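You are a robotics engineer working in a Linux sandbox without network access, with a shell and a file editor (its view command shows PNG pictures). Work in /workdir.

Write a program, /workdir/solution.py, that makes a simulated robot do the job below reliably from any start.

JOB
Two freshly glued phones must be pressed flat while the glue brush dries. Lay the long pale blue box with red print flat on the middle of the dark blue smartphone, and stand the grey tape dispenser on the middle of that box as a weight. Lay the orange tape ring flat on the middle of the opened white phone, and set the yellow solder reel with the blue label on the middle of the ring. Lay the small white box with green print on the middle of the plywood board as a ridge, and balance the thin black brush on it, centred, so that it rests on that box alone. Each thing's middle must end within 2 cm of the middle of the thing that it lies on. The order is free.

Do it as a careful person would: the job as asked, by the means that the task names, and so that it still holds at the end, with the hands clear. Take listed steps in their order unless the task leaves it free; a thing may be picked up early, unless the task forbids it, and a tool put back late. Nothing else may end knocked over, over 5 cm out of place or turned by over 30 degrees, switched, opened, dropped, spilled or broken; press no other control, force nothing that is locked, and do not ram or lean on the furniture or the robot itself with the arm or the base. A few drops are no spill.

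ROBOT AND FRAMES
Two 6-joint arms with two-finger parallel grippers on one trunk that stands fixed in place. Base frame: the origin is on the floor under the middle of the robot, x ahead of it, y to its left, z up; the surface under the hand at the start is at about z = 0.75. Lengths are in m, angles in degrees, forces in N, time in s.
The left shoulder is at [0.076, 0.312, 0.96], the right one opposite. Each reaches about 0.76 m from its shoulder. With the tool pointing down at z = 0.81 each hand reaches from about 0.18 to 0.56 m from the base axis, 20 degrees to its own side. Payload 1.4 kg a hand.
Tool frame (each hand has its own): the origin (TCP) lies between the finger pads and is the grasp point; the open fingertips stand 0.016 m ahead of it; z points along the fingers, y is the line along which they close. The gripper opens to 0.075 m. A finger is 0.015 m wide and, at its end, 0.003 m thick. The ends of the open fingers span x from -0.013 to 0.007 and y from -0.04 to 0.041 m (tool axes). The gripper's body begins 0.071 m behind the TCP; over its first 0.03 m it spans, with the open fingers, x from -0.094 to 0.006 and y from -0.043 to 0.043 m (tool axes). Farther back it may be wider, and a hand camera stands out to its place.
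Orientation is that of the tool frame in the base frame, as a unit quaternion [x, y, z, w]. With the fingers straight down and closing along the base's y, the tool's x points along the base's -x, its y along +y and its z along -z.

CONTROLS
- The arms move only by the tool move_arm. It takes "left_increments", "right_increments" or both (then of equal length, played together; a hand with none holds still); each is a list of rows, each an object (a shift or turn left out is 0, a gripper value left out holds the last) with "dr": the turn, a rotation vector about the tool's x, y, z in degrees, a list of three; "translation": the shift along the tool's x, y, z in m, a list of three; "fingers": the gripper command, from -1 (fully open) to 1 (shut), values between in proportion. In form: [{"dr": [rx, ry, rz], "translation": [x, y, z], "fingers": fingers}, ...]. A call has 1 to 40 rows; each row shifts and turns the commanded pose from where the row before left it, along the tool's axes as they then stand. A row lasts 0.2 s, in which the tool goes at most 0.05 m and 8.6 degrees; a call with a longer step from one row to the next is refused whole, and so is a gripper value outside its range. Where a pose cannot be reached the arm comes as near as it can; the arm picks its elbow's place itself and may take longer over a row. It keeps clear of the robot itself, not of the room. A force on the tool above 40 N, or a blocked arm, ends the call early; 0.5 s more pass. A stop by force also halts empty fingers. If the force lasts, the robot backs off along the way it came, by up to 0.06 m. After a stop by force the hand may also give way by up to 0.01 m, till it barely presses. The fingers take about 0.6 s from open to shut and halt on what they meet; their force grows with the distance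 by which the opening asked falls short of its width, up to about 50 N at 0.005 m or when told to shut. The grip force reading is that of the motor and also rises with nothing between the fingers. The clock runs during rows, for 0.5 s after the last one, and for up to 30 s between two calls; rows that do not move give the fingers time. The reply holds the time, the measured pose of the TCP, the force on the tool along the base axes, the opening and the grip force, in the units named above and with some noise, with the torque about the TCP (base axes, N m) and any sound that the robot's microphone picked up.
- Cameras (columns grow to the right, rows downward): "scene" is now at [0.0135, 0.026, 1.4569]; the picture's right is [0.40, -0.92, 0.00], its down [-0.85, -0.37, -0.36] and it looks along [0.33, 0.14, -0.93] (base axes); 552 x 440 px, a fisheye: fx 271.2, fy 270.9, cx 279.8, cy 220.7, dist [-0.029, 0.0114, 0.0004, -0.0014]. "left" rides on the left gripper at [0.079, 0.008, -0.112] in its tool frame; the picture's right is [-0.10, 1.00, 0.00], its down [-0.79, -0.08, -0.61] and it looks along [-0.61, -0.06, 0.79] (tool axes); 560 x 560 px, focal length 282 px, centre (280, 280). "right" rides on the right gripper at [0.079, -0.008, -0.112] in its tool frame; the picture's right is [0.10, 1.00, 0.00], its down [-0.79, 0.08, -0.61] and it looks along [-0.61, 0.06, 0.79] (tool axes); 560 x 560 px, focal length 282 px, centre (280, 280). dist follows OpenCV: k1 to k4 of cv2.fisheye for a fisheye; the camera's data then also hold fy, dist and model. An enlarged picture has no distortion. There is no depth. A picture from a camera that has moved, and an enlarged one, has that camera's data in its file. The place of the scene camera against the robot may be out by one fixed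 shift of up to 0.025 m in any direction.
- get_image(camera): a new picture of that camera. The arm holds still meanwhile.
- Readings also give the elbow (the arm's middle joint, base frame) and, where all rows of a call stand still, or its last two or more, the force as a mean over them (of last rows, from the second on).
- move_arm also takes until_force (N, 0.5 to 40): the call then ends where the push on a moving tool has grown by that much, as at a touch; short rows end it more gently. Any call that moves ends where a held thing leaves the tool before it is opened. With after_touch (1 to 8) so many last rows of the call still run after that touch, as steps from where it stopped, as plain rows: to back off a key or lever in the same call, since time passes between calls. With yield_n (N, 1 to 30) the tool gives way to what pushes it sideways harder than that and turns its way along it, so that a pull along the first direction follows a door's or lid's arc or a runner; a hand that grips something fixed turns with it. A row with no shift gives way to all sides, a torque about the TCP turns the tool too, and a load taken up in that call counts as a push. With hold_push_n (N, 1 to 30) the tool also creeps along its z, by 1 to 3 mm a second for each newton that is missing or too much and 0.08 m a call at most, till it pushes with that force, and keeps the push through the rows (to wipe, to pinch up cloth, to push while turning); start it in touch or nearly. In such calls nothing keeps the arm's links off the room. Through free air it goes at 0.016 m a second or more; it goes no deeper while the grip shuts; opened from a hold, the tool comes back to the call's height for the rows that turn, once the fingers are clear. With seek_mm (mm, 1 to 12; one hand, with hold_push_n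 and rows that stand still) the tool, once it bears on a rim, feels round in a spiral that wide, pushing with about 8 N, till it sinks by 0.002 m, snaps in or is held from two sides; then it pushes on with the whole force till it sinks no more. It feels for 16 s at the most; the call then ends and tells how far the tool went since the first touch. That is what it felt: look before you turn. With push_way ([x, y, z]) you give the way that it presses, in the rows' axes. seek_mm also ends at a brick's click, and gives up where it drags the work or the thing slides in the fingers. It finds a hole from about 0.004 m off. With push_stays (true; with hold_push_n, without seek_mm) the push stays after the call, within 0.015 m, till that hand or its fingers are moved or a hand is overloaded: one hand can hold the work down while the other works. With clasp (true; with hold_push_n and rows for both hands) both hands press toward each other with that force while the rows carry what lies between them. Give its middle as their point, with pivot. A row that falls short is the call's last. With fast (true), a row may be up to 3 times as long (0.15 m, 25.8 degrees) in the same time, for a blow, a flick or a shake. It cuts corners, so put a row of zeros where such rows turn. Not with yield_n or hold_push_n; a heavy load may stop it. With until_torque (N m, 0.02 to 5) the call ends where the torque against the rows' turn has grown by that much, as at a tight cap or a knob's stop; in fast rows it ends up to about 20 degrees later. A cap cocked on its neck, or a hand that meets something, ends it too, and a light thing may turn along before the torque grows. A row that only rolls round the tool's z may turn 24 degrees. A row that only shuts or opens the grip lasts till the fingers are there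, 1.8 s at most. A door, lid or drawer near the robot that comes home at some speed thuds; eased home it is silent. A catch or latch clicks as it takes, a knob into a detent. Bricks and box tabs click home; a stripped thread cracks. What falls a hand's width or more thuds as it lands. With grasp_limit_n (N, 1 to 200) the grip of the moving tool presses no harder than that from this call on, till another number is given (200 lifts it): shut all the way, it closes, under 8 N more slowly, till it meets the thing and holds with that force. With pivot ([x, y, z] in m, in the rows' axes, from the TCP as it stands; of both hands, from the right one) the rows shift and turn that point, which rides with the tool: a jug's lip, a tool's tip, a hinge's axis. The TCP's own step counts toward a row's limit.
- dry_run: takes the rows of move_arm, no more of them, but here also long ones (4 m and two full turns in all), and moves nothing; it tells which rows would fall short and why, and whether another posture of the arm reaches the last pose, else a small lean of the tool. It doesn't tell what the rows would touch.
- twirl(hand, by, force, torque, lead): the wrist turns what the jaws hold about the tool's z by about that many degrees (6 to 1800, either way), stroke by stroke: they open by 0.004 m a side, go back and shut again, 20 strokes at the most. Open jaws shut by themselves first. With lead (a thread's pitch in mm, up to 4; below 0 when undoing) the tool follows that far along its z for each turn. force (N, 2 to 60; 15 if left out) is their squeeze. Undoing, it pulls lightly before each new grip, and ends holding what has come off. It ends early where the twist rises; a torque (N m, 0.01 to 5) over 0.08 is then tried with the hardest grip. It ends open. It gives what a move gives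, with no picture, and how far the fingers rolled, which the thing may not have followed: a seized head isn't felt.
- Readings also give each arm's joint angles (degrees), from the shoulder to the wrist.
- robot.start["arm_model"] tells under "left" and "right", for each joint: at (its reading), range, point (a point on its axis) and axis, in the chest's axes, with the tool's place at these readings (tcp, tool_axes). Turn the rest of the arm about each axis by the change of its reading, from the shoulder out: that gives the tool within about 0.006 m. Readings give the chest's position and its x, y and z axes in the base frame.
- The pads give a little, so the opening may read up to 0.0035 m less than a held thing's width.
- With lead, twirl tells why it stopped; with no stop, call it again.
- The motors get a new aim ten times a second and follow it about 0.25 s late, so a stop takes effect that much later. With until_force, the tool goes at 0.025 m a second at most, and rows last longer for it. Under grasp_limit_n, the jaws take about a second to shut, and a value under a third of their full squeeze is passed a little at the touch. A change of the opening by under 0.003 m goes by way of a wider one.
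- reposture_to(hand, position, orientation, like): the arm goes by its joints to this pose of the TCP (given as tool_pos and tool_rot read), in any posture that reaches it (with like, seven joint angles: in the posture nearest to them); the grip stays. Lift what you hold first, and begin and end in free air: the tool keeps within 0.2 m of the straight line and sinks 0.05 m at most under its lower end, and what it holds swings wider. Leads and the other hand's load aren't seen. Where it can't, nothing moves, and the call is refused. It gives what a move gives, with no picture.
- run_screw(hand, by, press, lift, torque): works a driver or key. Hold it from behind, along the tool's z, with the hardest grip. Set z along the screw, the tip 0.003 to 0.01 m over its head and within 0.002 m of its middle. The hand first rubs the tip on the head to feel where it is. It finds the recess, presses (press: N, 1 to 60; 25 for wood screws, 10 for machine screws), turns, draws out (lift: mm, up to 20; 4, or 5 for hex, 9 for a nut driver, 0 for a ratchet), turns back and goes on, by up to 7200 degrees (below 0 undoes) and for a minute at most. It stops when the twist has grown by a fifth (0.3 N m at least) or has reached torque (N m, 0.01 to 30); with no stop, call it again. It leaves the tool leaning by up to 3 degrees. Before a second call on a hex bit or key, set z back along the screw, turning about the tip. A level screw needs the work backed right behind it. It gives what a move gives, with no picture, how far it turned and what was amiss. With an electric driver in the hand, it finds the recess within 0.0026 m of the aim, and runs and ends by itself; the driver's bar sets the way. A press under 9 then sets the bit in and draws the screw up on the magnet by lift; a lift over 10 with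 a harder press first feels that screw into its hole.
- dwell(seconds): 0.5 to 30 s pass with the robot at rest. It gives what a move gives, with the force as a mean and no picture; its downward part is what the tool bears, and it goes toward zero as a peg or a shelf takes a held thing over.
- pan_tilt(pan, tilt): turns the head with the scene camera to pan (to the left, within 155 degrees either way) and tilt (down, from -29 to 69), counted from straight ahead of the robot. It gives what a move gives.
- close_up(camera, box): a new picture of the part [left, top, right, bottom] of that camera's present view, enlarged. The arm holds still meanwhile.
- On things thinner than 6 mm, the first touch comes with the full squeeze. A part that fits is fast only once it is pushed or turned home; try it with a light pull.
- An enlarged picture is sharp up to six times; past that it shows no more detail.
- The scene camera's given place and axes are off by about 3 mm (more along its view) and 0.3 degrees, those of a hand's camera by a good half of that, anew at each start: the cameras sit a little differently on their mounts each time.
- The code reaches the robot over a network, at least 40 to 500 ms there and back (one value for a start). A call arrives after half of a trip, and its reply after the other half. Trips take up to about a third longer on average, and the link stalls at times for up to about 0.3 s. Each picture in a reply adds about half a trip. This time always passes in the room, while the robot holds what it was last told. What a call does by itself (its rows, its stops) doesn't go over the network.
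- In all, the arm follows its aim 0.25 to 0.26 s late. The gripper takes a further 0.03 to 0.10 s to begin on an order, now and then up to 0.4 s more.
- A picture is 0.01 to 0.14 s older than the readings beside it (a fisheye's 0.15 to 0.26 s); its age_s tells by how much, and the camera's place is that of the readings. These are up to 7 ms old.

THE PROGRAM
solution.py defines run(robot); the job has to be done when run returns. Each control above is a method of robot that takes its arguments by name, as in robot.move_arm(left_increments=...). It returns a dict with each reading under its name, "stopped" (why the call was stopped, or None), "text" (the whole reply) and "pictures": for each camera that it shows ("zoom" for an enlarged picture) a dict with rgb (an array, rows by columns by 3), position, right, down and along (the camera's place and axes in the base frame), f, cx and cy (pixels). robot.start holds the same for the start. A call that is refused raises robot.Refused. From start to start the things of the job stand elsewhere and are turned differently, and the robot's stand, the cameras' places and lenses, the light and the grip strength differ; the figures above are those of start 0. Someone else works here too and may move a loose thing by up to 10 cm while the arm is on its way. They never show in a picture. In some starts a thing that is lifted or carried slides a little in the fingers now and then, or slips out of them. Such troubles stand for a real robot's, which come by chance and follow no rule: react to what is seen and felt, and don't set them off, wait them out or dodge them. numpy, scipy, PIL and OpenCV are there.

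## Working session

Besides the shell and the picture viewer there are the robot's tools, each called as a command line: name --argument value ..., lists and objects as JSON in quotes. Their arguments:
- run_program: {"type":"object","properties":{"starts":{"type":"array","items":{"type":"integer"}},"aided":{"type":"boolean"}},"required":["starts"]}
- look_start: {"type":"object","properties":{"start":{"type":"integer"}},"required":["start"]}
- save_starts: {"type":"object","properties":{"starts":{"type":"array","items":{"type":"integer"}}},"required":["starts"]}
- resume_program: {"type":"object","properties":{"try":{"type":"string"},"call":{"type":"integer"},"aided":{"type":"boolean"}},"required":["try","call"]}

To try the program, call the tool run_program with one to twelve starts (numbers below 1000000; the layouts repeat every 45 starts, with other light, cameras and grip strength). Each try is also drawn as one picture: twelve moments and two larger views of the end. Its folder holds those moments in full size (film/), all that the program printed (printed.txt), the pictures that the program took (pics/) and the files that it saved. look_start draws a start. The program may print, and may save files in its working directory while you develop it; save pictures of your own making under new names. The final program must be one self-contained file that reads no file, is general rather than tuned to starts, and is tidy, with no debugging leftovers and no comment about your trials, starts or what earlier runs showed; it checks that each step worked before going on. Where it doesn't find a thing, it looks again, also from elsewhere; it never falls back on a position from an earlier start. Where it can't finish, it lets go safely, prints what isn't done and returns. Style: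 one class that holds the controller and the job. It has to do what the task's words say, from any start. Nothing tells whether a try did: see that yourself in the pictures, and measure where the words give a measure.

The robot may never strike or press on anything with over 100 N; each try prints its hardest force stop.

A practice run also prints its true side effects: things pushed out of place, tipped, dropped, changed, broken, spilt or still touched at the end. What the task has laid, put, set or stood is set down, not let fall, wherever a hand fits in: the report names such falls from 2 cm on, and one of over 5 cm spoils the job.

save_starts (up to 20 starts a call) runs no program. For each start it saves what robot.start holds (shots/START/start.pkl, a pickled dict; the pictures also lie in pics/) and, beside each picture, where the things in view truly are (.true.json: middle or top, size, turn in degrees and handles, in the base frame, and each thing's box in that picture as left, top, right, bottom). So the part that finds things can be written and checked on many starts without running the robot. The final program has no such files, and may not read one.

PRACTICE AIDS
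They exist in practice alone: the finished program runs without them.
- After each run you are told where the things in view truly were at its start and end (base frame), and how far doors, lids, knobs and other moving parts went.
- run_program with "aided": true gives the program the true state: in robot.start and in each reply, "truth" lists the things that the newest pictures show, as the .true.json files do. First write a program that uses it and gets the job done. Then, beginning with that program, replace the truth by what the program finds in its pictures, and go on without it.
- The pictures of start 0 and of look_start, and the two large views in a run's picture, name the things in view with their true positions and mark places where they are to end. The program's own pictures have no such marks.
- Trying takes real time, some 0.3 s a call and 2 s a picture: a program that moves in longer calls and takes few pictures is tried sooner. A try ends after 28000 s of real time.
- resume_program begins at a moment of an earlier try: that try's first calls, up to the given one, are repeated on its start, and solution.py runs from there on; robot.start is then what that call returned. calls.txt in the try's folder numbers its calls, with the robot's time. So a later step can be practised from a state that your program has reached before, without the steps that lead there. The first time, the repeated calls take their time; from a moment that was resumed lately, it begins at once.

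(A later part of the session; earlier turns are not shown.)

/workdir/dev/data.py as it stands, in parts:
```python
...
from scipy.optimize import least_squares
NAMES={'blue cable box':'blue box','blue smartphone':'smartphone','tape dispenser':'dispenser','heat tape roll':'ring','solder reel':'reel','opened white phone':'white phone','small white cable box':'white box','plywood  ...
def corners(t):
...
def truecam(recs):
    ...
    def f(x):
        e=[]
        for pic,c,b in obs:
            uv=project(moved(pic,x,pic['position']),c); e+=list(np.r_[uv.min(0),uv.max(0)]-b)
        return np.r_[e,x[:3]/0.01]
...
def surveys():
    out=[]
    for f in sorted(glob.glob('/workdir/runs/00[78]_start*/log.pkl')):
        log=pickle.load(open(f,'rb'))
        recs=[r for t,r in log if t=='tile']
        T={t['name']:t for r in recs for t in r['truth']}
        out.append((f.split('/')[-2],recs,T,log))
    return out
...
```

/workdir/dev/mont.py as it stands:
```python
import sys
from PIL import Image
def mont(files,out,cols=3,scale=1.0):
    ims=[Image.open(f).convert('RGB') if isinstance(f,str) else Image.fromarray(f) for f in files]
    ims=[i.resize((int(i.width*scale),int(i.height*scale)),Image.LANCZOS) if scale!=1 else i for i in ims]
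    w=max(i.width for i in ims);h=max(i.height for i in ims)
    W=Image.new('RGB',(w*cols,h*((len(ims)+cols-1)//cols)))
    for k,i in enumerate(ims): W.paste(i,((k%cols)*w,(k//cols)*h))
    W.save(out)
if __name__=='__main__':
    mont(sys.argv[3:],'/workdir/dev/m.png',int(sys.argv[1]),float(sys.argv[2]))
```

View /workdir/dev/m.png

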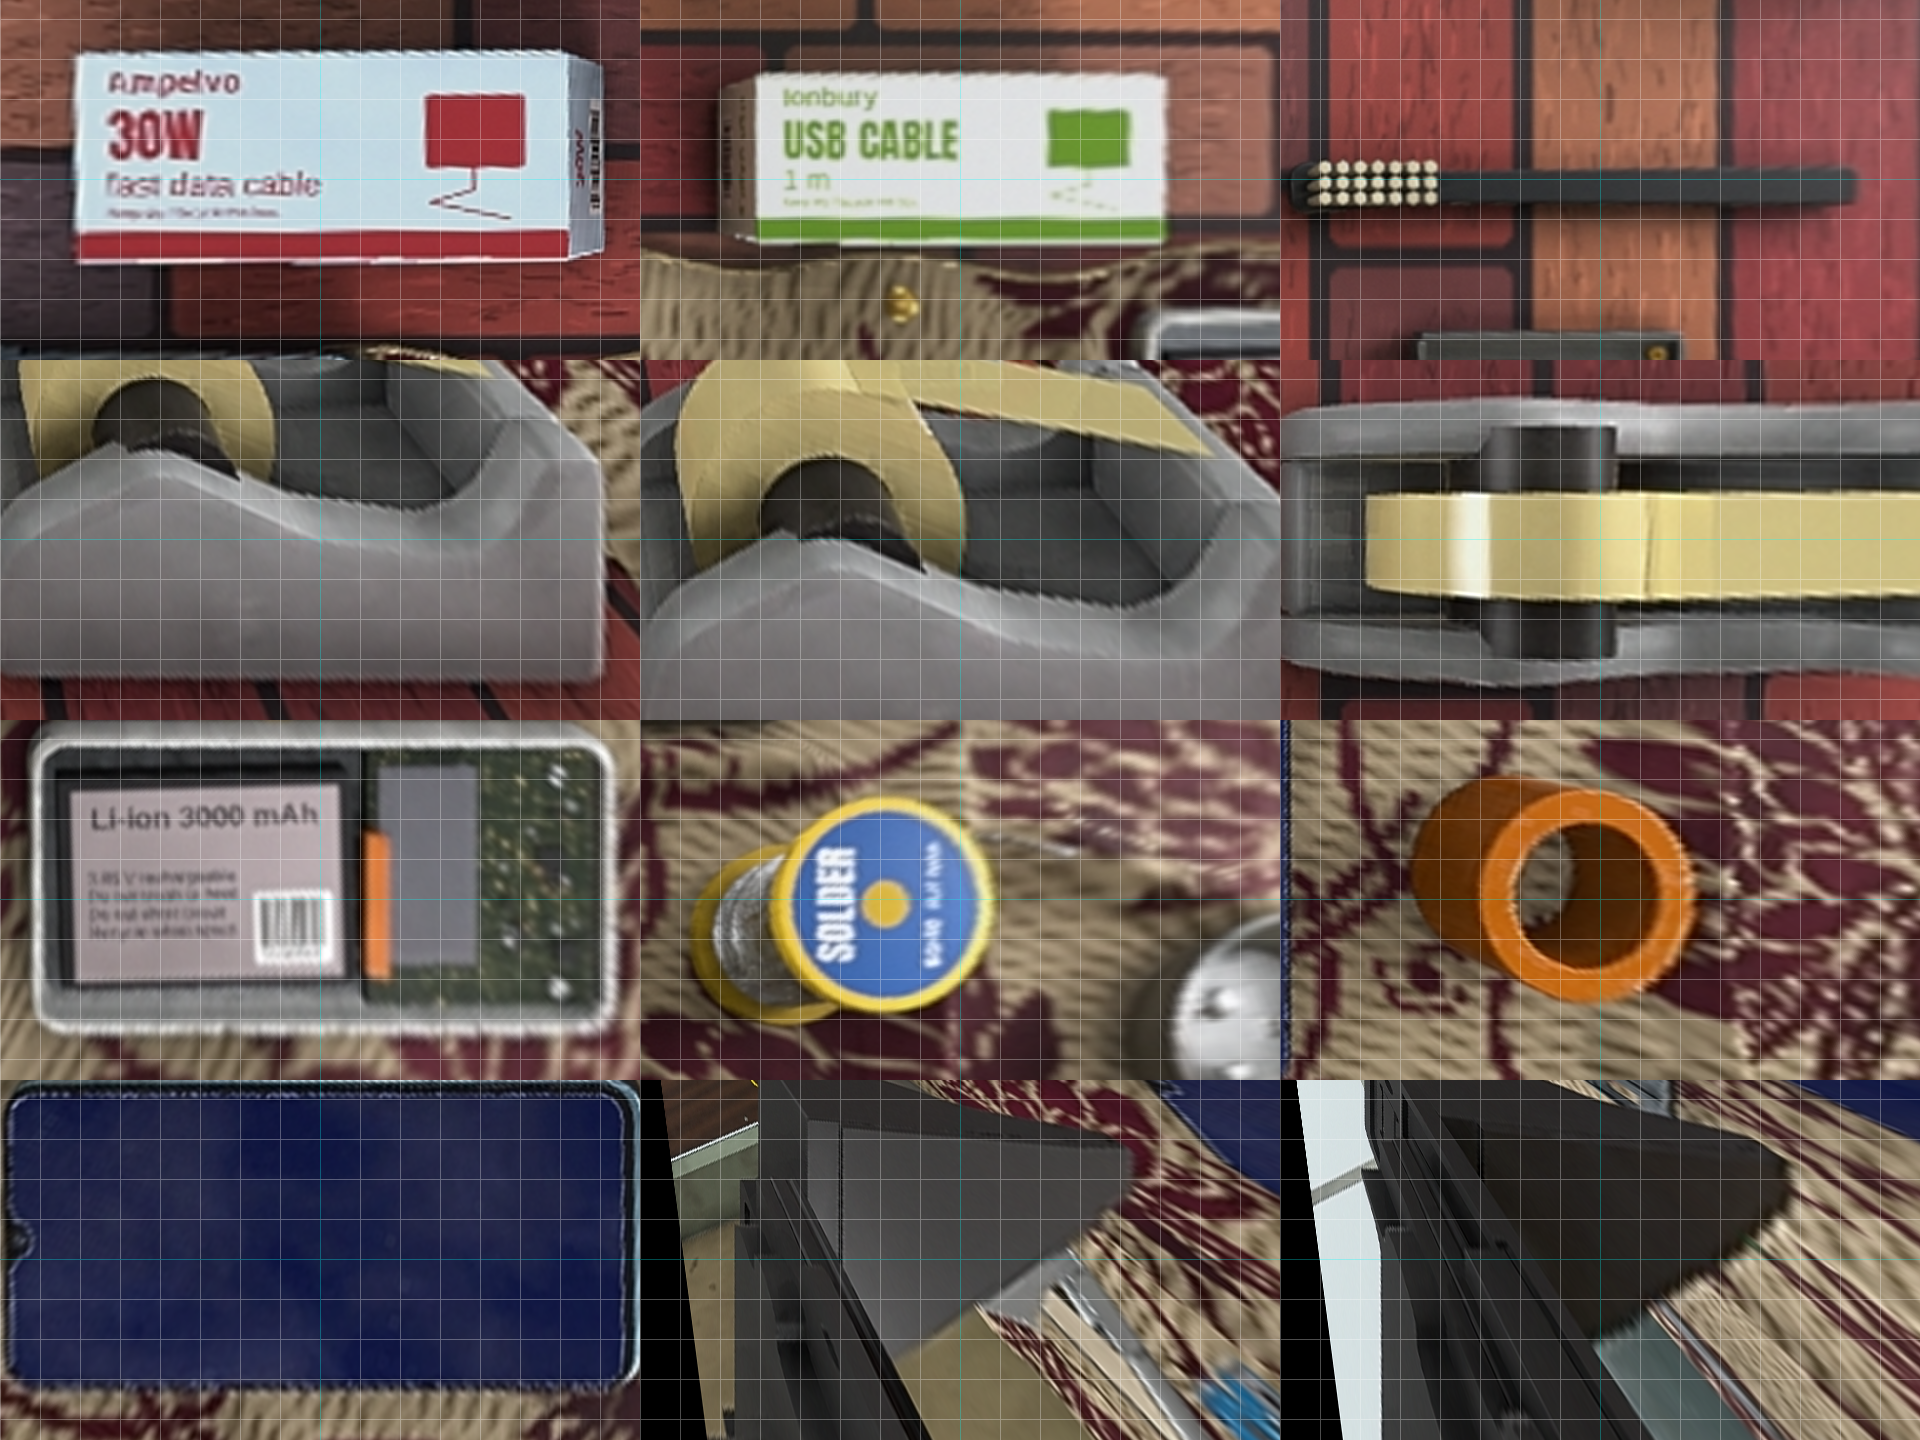

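```bash
cd /workdir; cat > dev/p1.py <<'E'
"""Weigh down two freshly glued phones and balance the glue brush on a ridge.

The head camera maps the table top from above and finds the things on it by their shape and
colours. The arms' own readings are off by degrees, so each hand learns its true pose by matching
its camera's picture with that map. The things are then carried one by one, and the table is
looked over again after each, until every thing lies on the middle of the one it belongs on.

A thing's place is [x, y, height of its underside, yaw]; a hand's pose is (position, axes).
"""
import cv2
import numpy as np
from scipy.optimize import least_squares
from scipy.spatial.transform import Rotation

# What goes on what, in the preferred order.
JOB = {"ring": "white phone", "reel": "ring", "white box": "board", "brush": "white box",
       "blue box": "smartphone", "dispenser": "blue box"}

# The map shows the table's plane at 1 mm a pixel, with x upward and y to the left.
TABLE = 0.75
MAP_CORNER = np.array([0.92, 0.64])
MAP_SHAPE = (800, 1260)
PIXEL = 0.001
TILES_X, TILES_Y = (0.22, 0.5, 0.86), (-0.52, -0.19, 0.19, 0.56)
MEAN_COLOUR = np.array([138, 100, 90], np.float32)

# Ranges of brightness, of (R - G) / (R + G + B) and of (G - B) / (R + G + B).
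COLOURS = {
    "white": ((135, 999), (-0.06, 0.04), (-0.06, 0.045)),
    "pale": ((95, 999), (-0.06, 0.055), (-0.06, 0.085)),
    "grey": ((45, 215), (-0.04, 0.04), (-0.04, 0.04)),
    "black": ((0, 66), (-0.06, 0.05), (-0.06, 0.05)),
    "red": ((0, 190), (0.17, 1), (-0.09, 0.06)),
    "green": ((50, 215), (-1, -0.02), (0.085, 1)),
    "olive": ((20, 150), (-0.15, 0.025), (0.0, 0.2)),
    "navy": ((15, 150), (-0.15, 0.03), (-1, -0.04)),
    "blue": ((55, 215), (-1, -0.04), (-1, -0.06)),
    "yellow": ((45, 230), (-0.02, 0.15), (0.15, 1)),
    "orange": ((30, 210), (0.17, 0.5), (0.125, 1)),
    "cream": ((115, 999), (-0.04, 0.07), (0.04, 0.17)),
    "brown": ((55, 140), (0.12, 0.23), (0.05, 0.12)),
}

# Sizes in mm, in the thing's own axes (x along it, z up from its underside).
# paint: (colour, share of the region that shows it, region); a region is a block
#   (x0, x1, y0, y1, z0, z1) or a band round the axis (r0, r1, z0, z1).
# lines: further sharp edges, as (x, y, z) corners; circles: the like, as (r, z).
THINGS = {
    "dispenser": dict(
        size=(150, 58, 72), walls=0,
        paint=[("cream", 0.8, (-48, -8, -6, 6, 65, 71)), ("cream", 0.8, (10, 55, -6, 6, 60, 64)),
               ("grey", 0.8, (-60, 65, 20, 26, 22, 32)), ("grey", 0.8, (-60, 65, -26, -20, 22, 32))],
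        lines=[[(-75, 28 * s, 2), (-75, 28 * s, 24), (-60, 28 * s, 42), (-35, 28 * s, 52),
                (20, 28 * s, 33), (40, 28 * s, 34), (56, 28 * s, 53), (75, 28 * s, 53)] for s in (-1, 1)]
        + [[(-53, 9 * s, 62), (-40, 9 * s, 70), (-24, 9 * s, 72), (70, 9 * s, 55)] for s in (-1, 1)]
        + [[(74, -25, 53), (74, 25, 53)]]),
    "reel": dict(
        size=(52, 52, 26), round=True, circles=[(23, 26)],
        paint=[("blue", 0.65, (8, 21, 26, 26)), ("yellow", 0.7, (24, 25, 26, 26)),
               ("white", 0.35, (-16, -8, -12, 12, 26, 26))]),
    "brush": dict(
        size=(140, 9, 16), walls=6,
        paint=[("black", 0.9, (-25, 20, -2, 2, 3, 5)), ("black", 0.9, (20, 66, -2, 2, 3, 5)),
               ("pale", 0.6, (-60, -36, -4, 4, 13, 16))]),
    "blue box": dict(
        size=(120, 50, 24), lines=[[(-58, -18, 24), (58, -18, 24)]],
        paint=[("white", 0.75, (-57, -2, -14, 23, 24, 24)), ("white", 0.95, (2, 22, -14, 23, 24, 24)),
               ("red", 0.9, (29, 46, 0, 12, 24, 24)), ("red", 0.6, (-50, -31, 1, 10, 24, 24))]),
    "white box": dict(
        size=(100, 40, 30), lines=[[(-48, -15, 30), (48, -15, 30)]],
        paint=[("white", 0.7, (-47, -2, -12, 18, 30, 30)), ("white", 0.95, (2, 18, -12, 18, 30, 30)),
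               ("green", 0.9, (24, 38, 0, 9, 30, 30)), ("green", 0.7, (-45, 45, -19, -16, 30, 30))]),
    "ring": dict(
        size=(52, 52, 12), round=True, circles=[(17.5, 12)],
        paint=[("orange", 0.9, (19, 25, 12, 12)), ("orange", 0.9, (20, 24, 2, 10))]),
    "smartphone": dict(
        size=(158, 76, 9),
        paint=[("navy", 0.9, (-73, 0, -32, 32, 9, 9)), ("navy", 0.9, (0, 73, -32, 32, 9, 9))]),
    "white phone": dict(
        size=(142, 72, 7),
        paint=[("pale", 0.8, (-56, 0, -20, 20, 6, 6)), ("olive", 0.7, (42, 65, -28, 28, 5, 5)),
               ("pale", 0.8, (-62, 62, 34.5, 35.5, 6, 6)), ("pale", 0.8, (-62, 62, -35.5, -34.5, 6, 6))]),
    "board": dict(
        size=(266, 108, 9),
        paint=[("brown", 0.85, (-126, -30, -48, 48, 9, 9)), ("brown", 0.85, (30, 126, -48, 48, 9, 9))]),
}
FOUND = 0.6  # the least match, of 1, at which a thing counts as seen


class PhonePress:
    """The controller and the job."""

    # ------------------------------------------------------------------ geometry

    @staticmethod
    def turn(yaw):
        return Rotation.from_euler("z", yaw).as_matrix()

    @staticmethod
    def size(name):
        return np.array(THINGS[name]["size"]) / 1000

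    def top(self, name):
        return self.places[name][2] + self.size(name)[2]

    def put(self, points, place):
        """Points of a thing's own frame, in the base frame."""
        return points @ self.turn(place[3]).T + place[:3]

    @staticmethod
    def circle(radius, z, count=40):
        angles = np.linspace(0, 2 * np.pi, count + 1)
        return np.c_[radius * np.cos(angles), radius * np.sin(angles), np.full(count + 1, z)]

    def outline(self, name, z, grown=0.0):
        """The closed outline of a thing's footprint, at a height of its own frame."""
        a, b = self.size(name)[:2] / 2 + grown
        if THINGS[name].get("round"):
            return self.circle(a, z)
        return np.array([(a, b, z), (-a, b, z), (-a, -b, z), (a, -b, z), (a, b, z)])

    def hull(self, name, place, grown=0.0):
        return self.put(np.r_[self.outline(name, 0, grown), self.outline(name, self.size(name)[2], grown)], place)

    def covers(self, name, point):
        """Whether a thing's footprint holds the point."""
        outline = self.put(self.outline(name, 0), self.places[name])[:, :2].astype(np.float32)
        return cv2.pointPolygonTest(outline, (float(point[0]), float(point[1])), False) > 0

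    def load(self, name):
        """The things that lie over this one."""
        return [other for other, place in self.places.items()
                if other != name and name in self.places
                and place[2] > self.top(name) - 0.002 and self.covers(name, place)]

    # ------------------------------------------------------------------ pictures

    @staticmethod
    def camera_axes(picture):
        return np.array([picture["right"], picture["down"], picture["along"]])

    def project(self, picture, points):
        x, y, z = self.camera_axes(picture) @ (np.asarray(points) - picture["position"]).T
        if "dist" in picture:
            off = np.hypot(x, y) + 1e-9
            angle = np.arctan2(off, z)
            z = off / (angle * np.polyval([*picture["dist"][::-1], 1], angle ** 2))
        return np.c_[picture["cx"] + picture["f"] * x / z, picture["cy"] + picture["f"] * y / z]

    @staticmethod
    def along_sight(eye, points, z):
        """Where the lines of sight through the points meet a height."""
        return eye + (points - eye) * (eye[2] - z) / (eye[2] - points[..., 2:3])

    def on_map(self, eye, points):
        """The rows and columns of the map in which points appear from the eye."""
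        return (MAP_CORNER - self.along_sight(eye, points, TABLE)[..., :2]) / PIXEL

    @staticmethod
    def lens(picture):
        return np.array([[picture["f"], 0, picture["cx"] - 0.5], [0, picture["f"], picture["cy"] - 0.5], [0, 0, 1]])

    def flatten(self, picture):
        """A picture laid on the table's plane, and the part of the map that it shows."""
        plane = np.array([[0, -PIXEL, MAP_CORNER[0]], [-PIXEL, 0, MAP_CORNER[1]], [0, 0, TABLE]])
        plane[:, 2] -= picture["position"]
        warp = self.lens(picture) @ self.camera_axes(picture) @ plane
        free = picture.get("free", np.ones(picture["rgb"].shape[:2], np.uint8))
        rgb, shown = (cv2.warpPerspective(image, warp, MAP_SHAPE[::-1], flags=cv2.INTER_LINEAR | cv2.WARP_INVERSE_MAP)
                      for image in (picture["rgb"], free))
        rows, columns = np.ogrid[:MAP_SHAPE[0], :MAP_SHAPE[1]]
        ahead = warp[2, 0] * columns + warp[2, 1] * rows + warp[2, 2] > 0
        return rgb.astype(np.float32), (cv2.erode(shown, np.ones((5, 5), np.uint8)) > 0) & ahead

    def mosaic(self, tiles):
        """The head's enlarged pictures joined into one view, evened out in exposure and colour."""
        rgb, shown = self.flatten(tiles[0])
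        for tile in tiles[1:]:
            part, new = self.flatten(tile)
            rgb[new & ~shown] = part[new & ~shown] * rgb[new & shown].mean(0) / part[new & shown].mean(0)
            shown |= new
        rgb *= MEAN_COLOUR / rgb[100:600, 170:1090].mean((0, 1))
        return self.make_view(rgb, shown, tiles[0]["position"])

    @staticmethod
    def make_view(rgb, shown, eye):
        """What the finders work on: colour coordinates and the direction of edges."""
        red, green, blue = cv2.split(rgb)
        total = red + green + blue + 10
        smooth = cv2.GaussianBlur(np.log(rgb + 25), (0, 0), 0.8)
        down, right = (cv2.Sobel(smooth, cv2.CV_32F, *way, scale=1 / 8) for way in ((0, 1), (1, 0)))
        dd, rr, dr = ((a * b) @ np.ones(3, np.float32) for a, b in ((down, down), (right, right), (down, right)))
        scale = np.sqrt(dd + rr + 1e-6) * (np.sqrt(dd + rr) + 0.15)
        return dict(rgb=rgb, shown=shown, eye=eye, edges=((dd - rr) / scale, 2 * dr / scale), colours={},
                    tones=(total / 3, (red - green) / total, (green - blue) / total))

    @staticmethod
    def colour(view, name):
        """How well each pixel of a view fits a colour, from 0 to 1."""
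        if name not in view["colours"]:
            fits = [np.minimum(tone - low, high - tone) / soft + 0.5
                    for tone, (low, high), soft in zip(view["tones"], COLOURS[name], (24, 0.025, 0.025))]
            view["colours"][name] = np.minimum.reduce(fits).clip(0, 1) * view["shown"]
        return view["colours"][name]

    def bare(self, view, names, grown=0.003):
        """The part of a view that the named things leave free."""
        free = view["shown"].astype(np.uint8)
        for name in names:
            corners = self.on_map(view["eye"], self.hull(name, self.places[name], grown))
            cv2.fillConvexPoly(free, cv2.convexHull(corners[:, ::-1].round().astype(np.int32)), 0)
        return free

    # ------------------------------------------------------------------ finding things

    @staticmethod
    def region_points(region):
        """Points spread evenly through a region of THINGS."""
        spread = np.random.default_rng(0).random((120, 3))
        if len(region) == 6:
            return (region[::2] + spread * np.subtract(region[1::2], region[::2])) / 1000
        radius, z = (region[::2] + spread[:, :2] * np.subtract(region[1::2], region[::2])).T
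        angle = np.linspace(0, 2 * np.pi, len(spread), endpoint=False)
        return np.c_[radius * np.cos(angle), radius * np.sin(angle), z] / 1000

    def edge_points(self, name, place, eye):
        """Points on those edges of a thing that face the eye, and the edges' directions."""
        thing = THINGS[name]
        lines = [np.array(line) / 1000 for line in thing.get("lines", [])]
        lines += [self.circle(r / 1000, z / 1000) for r, z in thing.get("circles", [])]
        walls = thing.get("walls", thing["size"][2]) / 1000
        if walls:
            lines.append(self.outline(name, walls))
        own_eye = (eye - place[:3]) @ self.turn(place[3])
        foot = self.outline(name, 0)
        lines += [np.array([a, b]) for a, b in zip(foot, foot[1:]) if np.cross(b - a, own_eye - a)[2] < 0]
        points, ways = [], []
        for line in lines:
            for a, b in zip(line, line[1:]):
                count = max(1, round(np.linalg.norm(b - a) / 0.004))
                points += [a + (b - a) * (i + 0.5) / count for i in range(count)]
                ways += [(b - a) / np.linalg.norm(b - a)] * count
        return np.array(points), np.array(ways)

    def sample(self, view, images, points, places):
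        """The images' values at a thing's points (columns), for many places of it (rows)."""
        cos, sin = np.cos(places[:, 3:]), np.sin(places[:, 3:])
        x, y, z = points.T
        spots = np.stack([cos * x - sin * y, sin * x + cos * y, z + 0 * cos], -1) + places[:, None, :3]
        spots = np.ascontiguousarray(self.on_map(view["eye"], spots)[..., ::-1], np.float32)
        return [cv2.remap(image, spots, None, cv2.INTER_LINEAR) for image in images]

    def match(self, view, name, places, free):
        """How well a thing's colours and edges are seen at places near each other, and how much of it."""
        paints = []
        for colour, share, region in THINGS[name]["paint"]:
            fits, seen = self.sample(view, (self.colour(view, colour), free), self.region_points(region), places)
            doubt = 0.1 * seen.shape[1] * (1 - seen.mean(1)) + 1e-6
            paints.append(((fits * seen).sum(1) / share + 0.7 * doubt) / (seen.sum(1) + doubt))
        paints = np.minimum(paints, 1)
        middle = places.mean(0)
        points, ways = self.edge_points(name, middle, view["eye"])
        start, end = (self.on_map(view["eye"], self.put(p, middle)) for p in (points, points + 0.001 * ways))
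        angle = 2 * np.arctan2(*(end - start).T[::-1])
        first, second, seen = self.sample(view, (*view["edges"], free), points, places)
        edges = -((first * np.cos(angle) + second * np.sin(angle)) * seen).sum(1) / (seen.sum(1) + 5)
        return (paints.min(0) + paints.mean(0)) / 2, edges, seen.mean(1)

    def fit(self, view, name, guess, free, steps=(0.002, 0.0005)):
        """The best place for a thing near a guess, the match there, and how much of it is in view."""
        grid = np.mgrid[-4:5, -4:5, 0:1, -3:4].reshape(4, -1).T
        lever = 0.01 if THINGS[name].get("round") else 0.4 * self.size(name)[0]
        for step in steps:
            places = guess + grid * (step, step, 0, step / lever)
            paint, edges, seen = self.match(view, name, places, free)
            best = np.argmax(0.5 * paint + edges)
            guess = places[best]
        return guess, paint[best] * min(1.0, 0.3 + 2.2 * edges[best]), seen[best], paint[best], edges[best]

    def guesses(self, view, name, free):
        """The places on the table where a view shows a thing's colours best."""
        coarse, layers = 3, []
        foot = self.on_map(view["eye"], view["eye"] * (1, 1, 0))
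        for colour, share, region in THINGS[name]["paint"]:
            points = self.region_points(region)
            zoom = (view["eye"][2] - TABLE) / (view["eye"][2] - TABLE - points[:, 2].mean())
            warp = np.c_[np.eye(2) * coarse * zoom, foot[::-1] * (1 - zoom)]
            fits = cv2.blur(np.where(free > 0, self.colour(view, colour) / share, np.float32(0.4)), (coarse, coarse))
            layers.append((points, cv2.warpAffine(fits, warp, (MAP_SHAPE[1] // coarse, MAP_SHAPE[0] // coarse),
                                                  flags=cv2.INTER_LINEAR | cv2.WARP_INVERSE_MAP)))
        half = int(self.size(name)[0] * 0.6 / PIXEL / coarse) + 1
        yaws = np.radians(np.arange(0, 360, 30 if THINGS[name].get("round") else 5))
        scores = []
        for yaw in yaws:
            shares = []
            for points, layer in layers:
                kernel = np.zeros((2 * half + 1,) * 2, np.float32)
                cells = (half - (points @ self.turn(yaw).T)[:, :2] / PIXEL / coarse).round().astype(int)
                np.add.at(kernel, tuple(cells.T), 1 / len(cells))
                shares.append(cv2.filter2D(layer, -1, kernel, borderType=cv2.BORDER_CONSTANT))
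            scores.append(np.min(shares, 0).clip(0, 1) + np.mean(np.clip(shares, 0, 1.3), 0))
        best, turns = np.max(scores, 0), np.argmax(scores, 0)
        for _ in range(5):
            cell = np.unravel_index(best.argmax(), best.shape)
            yield np.array([*(MAP_CORNER - np.array(cell) * coarse * PIXEL), TABLE, yaws[turns[cell]]])
            cv2.circle(best, (int(cell[1]), int(cell[0])), 4, 0, -1)
E
cat > dev/t2.py <<'E'
from data import *
import p1,time
from p1 import *
from mont import mont
P=PhonePress(); P.places={}
ORDER=(1,4,0,2,3,5)
res={}
ims=[]
for nm,recs,T,log in surveys()[int(sys.argv[1]):int(sys.argv[2])]:
    t0=time.time()
    tiles=[dict(recs[i]['pictures']['zoom']) for i in ORDER]
    for t in tiles: t['position']=t['position']-[0,0,0.015]
    v=P.mosaic(tiles); free=v['shown'].astype(np.float32)
    out=[]
    for tn,n in NAMES.items():
        f=[P.fit(v,n,g,free) for g in P.guesses(v,n,free)]
        c=np.array(T[tn]['centre'])
        good=[x for x in f if np.linalg.norm(x[0][:2]-c[:2])<0.04]; bad=[x for x in f if np.linalg.norm(x[0][:2]-c[:2])>=0.04]
        g=max(good,key=lambda x:.5*x[3]+x[4]) if good else None; b=max(bad,key=lambda x:x[1]) if bad else None
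        out.append('%s'%('%3d %3d p%2d e%2d'%(*((g[0][:2]-c[:2])*1000),min(99,g[3]*100),g[4]*100) if g else ' NONE ')+(' x%2d'%(b[1]*100) if b else '    '))
    print(nm[-3:],'|'.join(out),round(time.time()-t0))
E
python3 -c "
import sys;sys.path.insert(0,'dev')
from data import NAMES;print(list(NAMES.values()))"
(python3 dev/t2.py 0 8 > /tmp/a & python3 dev/t2.py 8 16 >/tmp/b; wait; cat /tmp/a /tmp/b)
```

```text
['blue box', 'smartphone', 'dispenser', 'ring', 'reel', 'white phone', 'white box', 'board', 'brush']
rt0   0 -11 p98 e51    | -4 -12 p99 e46    | NONE  x30| -1 -11 p99 e58    |-15 -10 p99 e61    |  0 -10 p99 e51 x36|  0 -10 p94 e51    | -2 -11 p99 e43    | NONE  x78 11
t13  -7 -12 p98 e60 x33|-10 -12 p99 e54    | -8 -11 p43 e42 x33| -8 -13 p99 e59 x70|-22 -14 p99 e63 x36| -8 -13 p99 e50 x32| -7 -14 p91 e50    | -9 -12 p99 e48    | NONE  x47 10
rt4  -4  -7 p92 e59    | -7  -7 p99 e51    | -9  -7 p52 e18 x26| -4  -7 p99 e58    |-19  -8 p99 e61 x29| -4  -7 p99 e53 x69| -5  -7 p94 e51    | -6  -7 p99 e45    | NONE  x46 10
rt8  -9  -7 p99 e45    |-14  -7 p99 e48    |-22  -1 p68 e14 x53|-11  -8 p89 e60 x70|-27  -7 p99 e62 x50|-11  -7 p99 e47 x72|-11  -6 p86 e42 x30|-12  -7 p99 e42    | NONE  x51 10
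101   3   0 p99 e59    | -1  -1 p99 e48    | 26  -5 p54 e18 x25| -7   0 p70 e35 x70|-13   2 p99 e61    |  2   1 p99 e47 x40|  3   2 p95 e53    |  3   0 p99 e45    | NONE  x58 10
102  13 -13 p99 e52    | 10 -13 p99 e47    |-24 -11 p72 e17 x47| 14 -11 p50 e53 x70|  2 -11 p99 e62    | 16 -11 p99 e52 x80| 16 -11 p92 e46    | 15 -11 p99 e43    | NONE  x54 10
106   5  -7 p99 e53    |  1  -7 p99 e48    | NONE  x31| -4  -8 p67 e33 x70|-12  -6 p51 e51 x44|  4  -6 p99 e50 x80|  4  -5 p92 e53    |  4  -6 p99 e48    |  1  -4 p99 e34 x88 10
111 -14  -8 p99 e49    |-18  -8 p99 e45    | -5 -12 p60 e18 x30|-26  -8 p66 e36 x70|-30  -2 p99 e59 x57|-15  -4 p99 e42 x37|-12  -2 p96 e41    |-11  -4 p99 e48    |-16  -1 p99 e36 x85 10
118  -6  16 p99 e56    |-11  16 p99 e46    | -7  21 p52 e20 x31|-17  17 p61 e36 x70|-25  19 p99 e60 x57|-10  17 p99 e46 x59| -8  19 p97 e50    | -7  17 p99 e44    |-11  21 p99 e34 x100 10
120  13  -5 p99 e54    |  6  -2 p99 e48    | 19  -7 p61 e17 x29|  8  -3 p83 e56 x70| -6   0 p99 e62 x32| 10   0 p99 e45 x85| 11   1 p91 e56    | 11   1 p99 e42    | NONE  x52 10
126   2 -10 p99 e55    |  0 -11 p99 e48    | -9  -5 p97 e21    |  1  -7 p59 e59 x70| -9  -7 p99 e62 x25|  4  -7 p99 e46 x71|  6  -8 p91 e47    |  4  -9 p99 e51    | NONE  x86 10
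129  -8   2 p99 e53    | -9   2 p99 e47    |-30  10 p78 e13 x52| -5   3 p29 e58 x70|-20   2 p91 e64 x28| -5   3 p99 e55 x78| -7   3 p88 e43 x31| -6   2 p99 e39    | NONE  x53 10
130   5   6 p97 e61    |  3   6 p99 e53    |  9   7 p41 e39 x30|  5   4 p99 e58    |-10   3 p99 e62    |  6   4 p99 e57 x79|  4   5 p88 e54    |  4   4 p99 e39    |  0   5 p99 e35 x100 10
131  -4   3 p99 e52 x28| -5   2 p99 e48    |-20  16 p87 e12 x51| -1   4 p74 e60 x70|-16   4 p99 e63 x29| NONE  x91| -2   5 p89 e53 x40| -4   4 p99 e40    | NONE  x53 10
t92   9  -9 p99 e60 x42|  6 -10 p99 e49    | 15  -7 p59 e19 x35|  7 -12 p93 e58 x70|-10 -10 p99 e65 x30|  6 -11 p99 e48 x65|  5  -7 p93 e56    |  8  -8 p99 e48    |  0  -8 p98 e35 x88 10
t96   6 -12 p99 e47    |  3 -12 p99 e46    | NONE  x34|  4 -10 p99 e56    | -7  -8 p99 e62 x49|  7  -9 p99 e47 x81|  9  -7 p94 e56    |  5  -8 p99 e39    | NONE  x79 10
```

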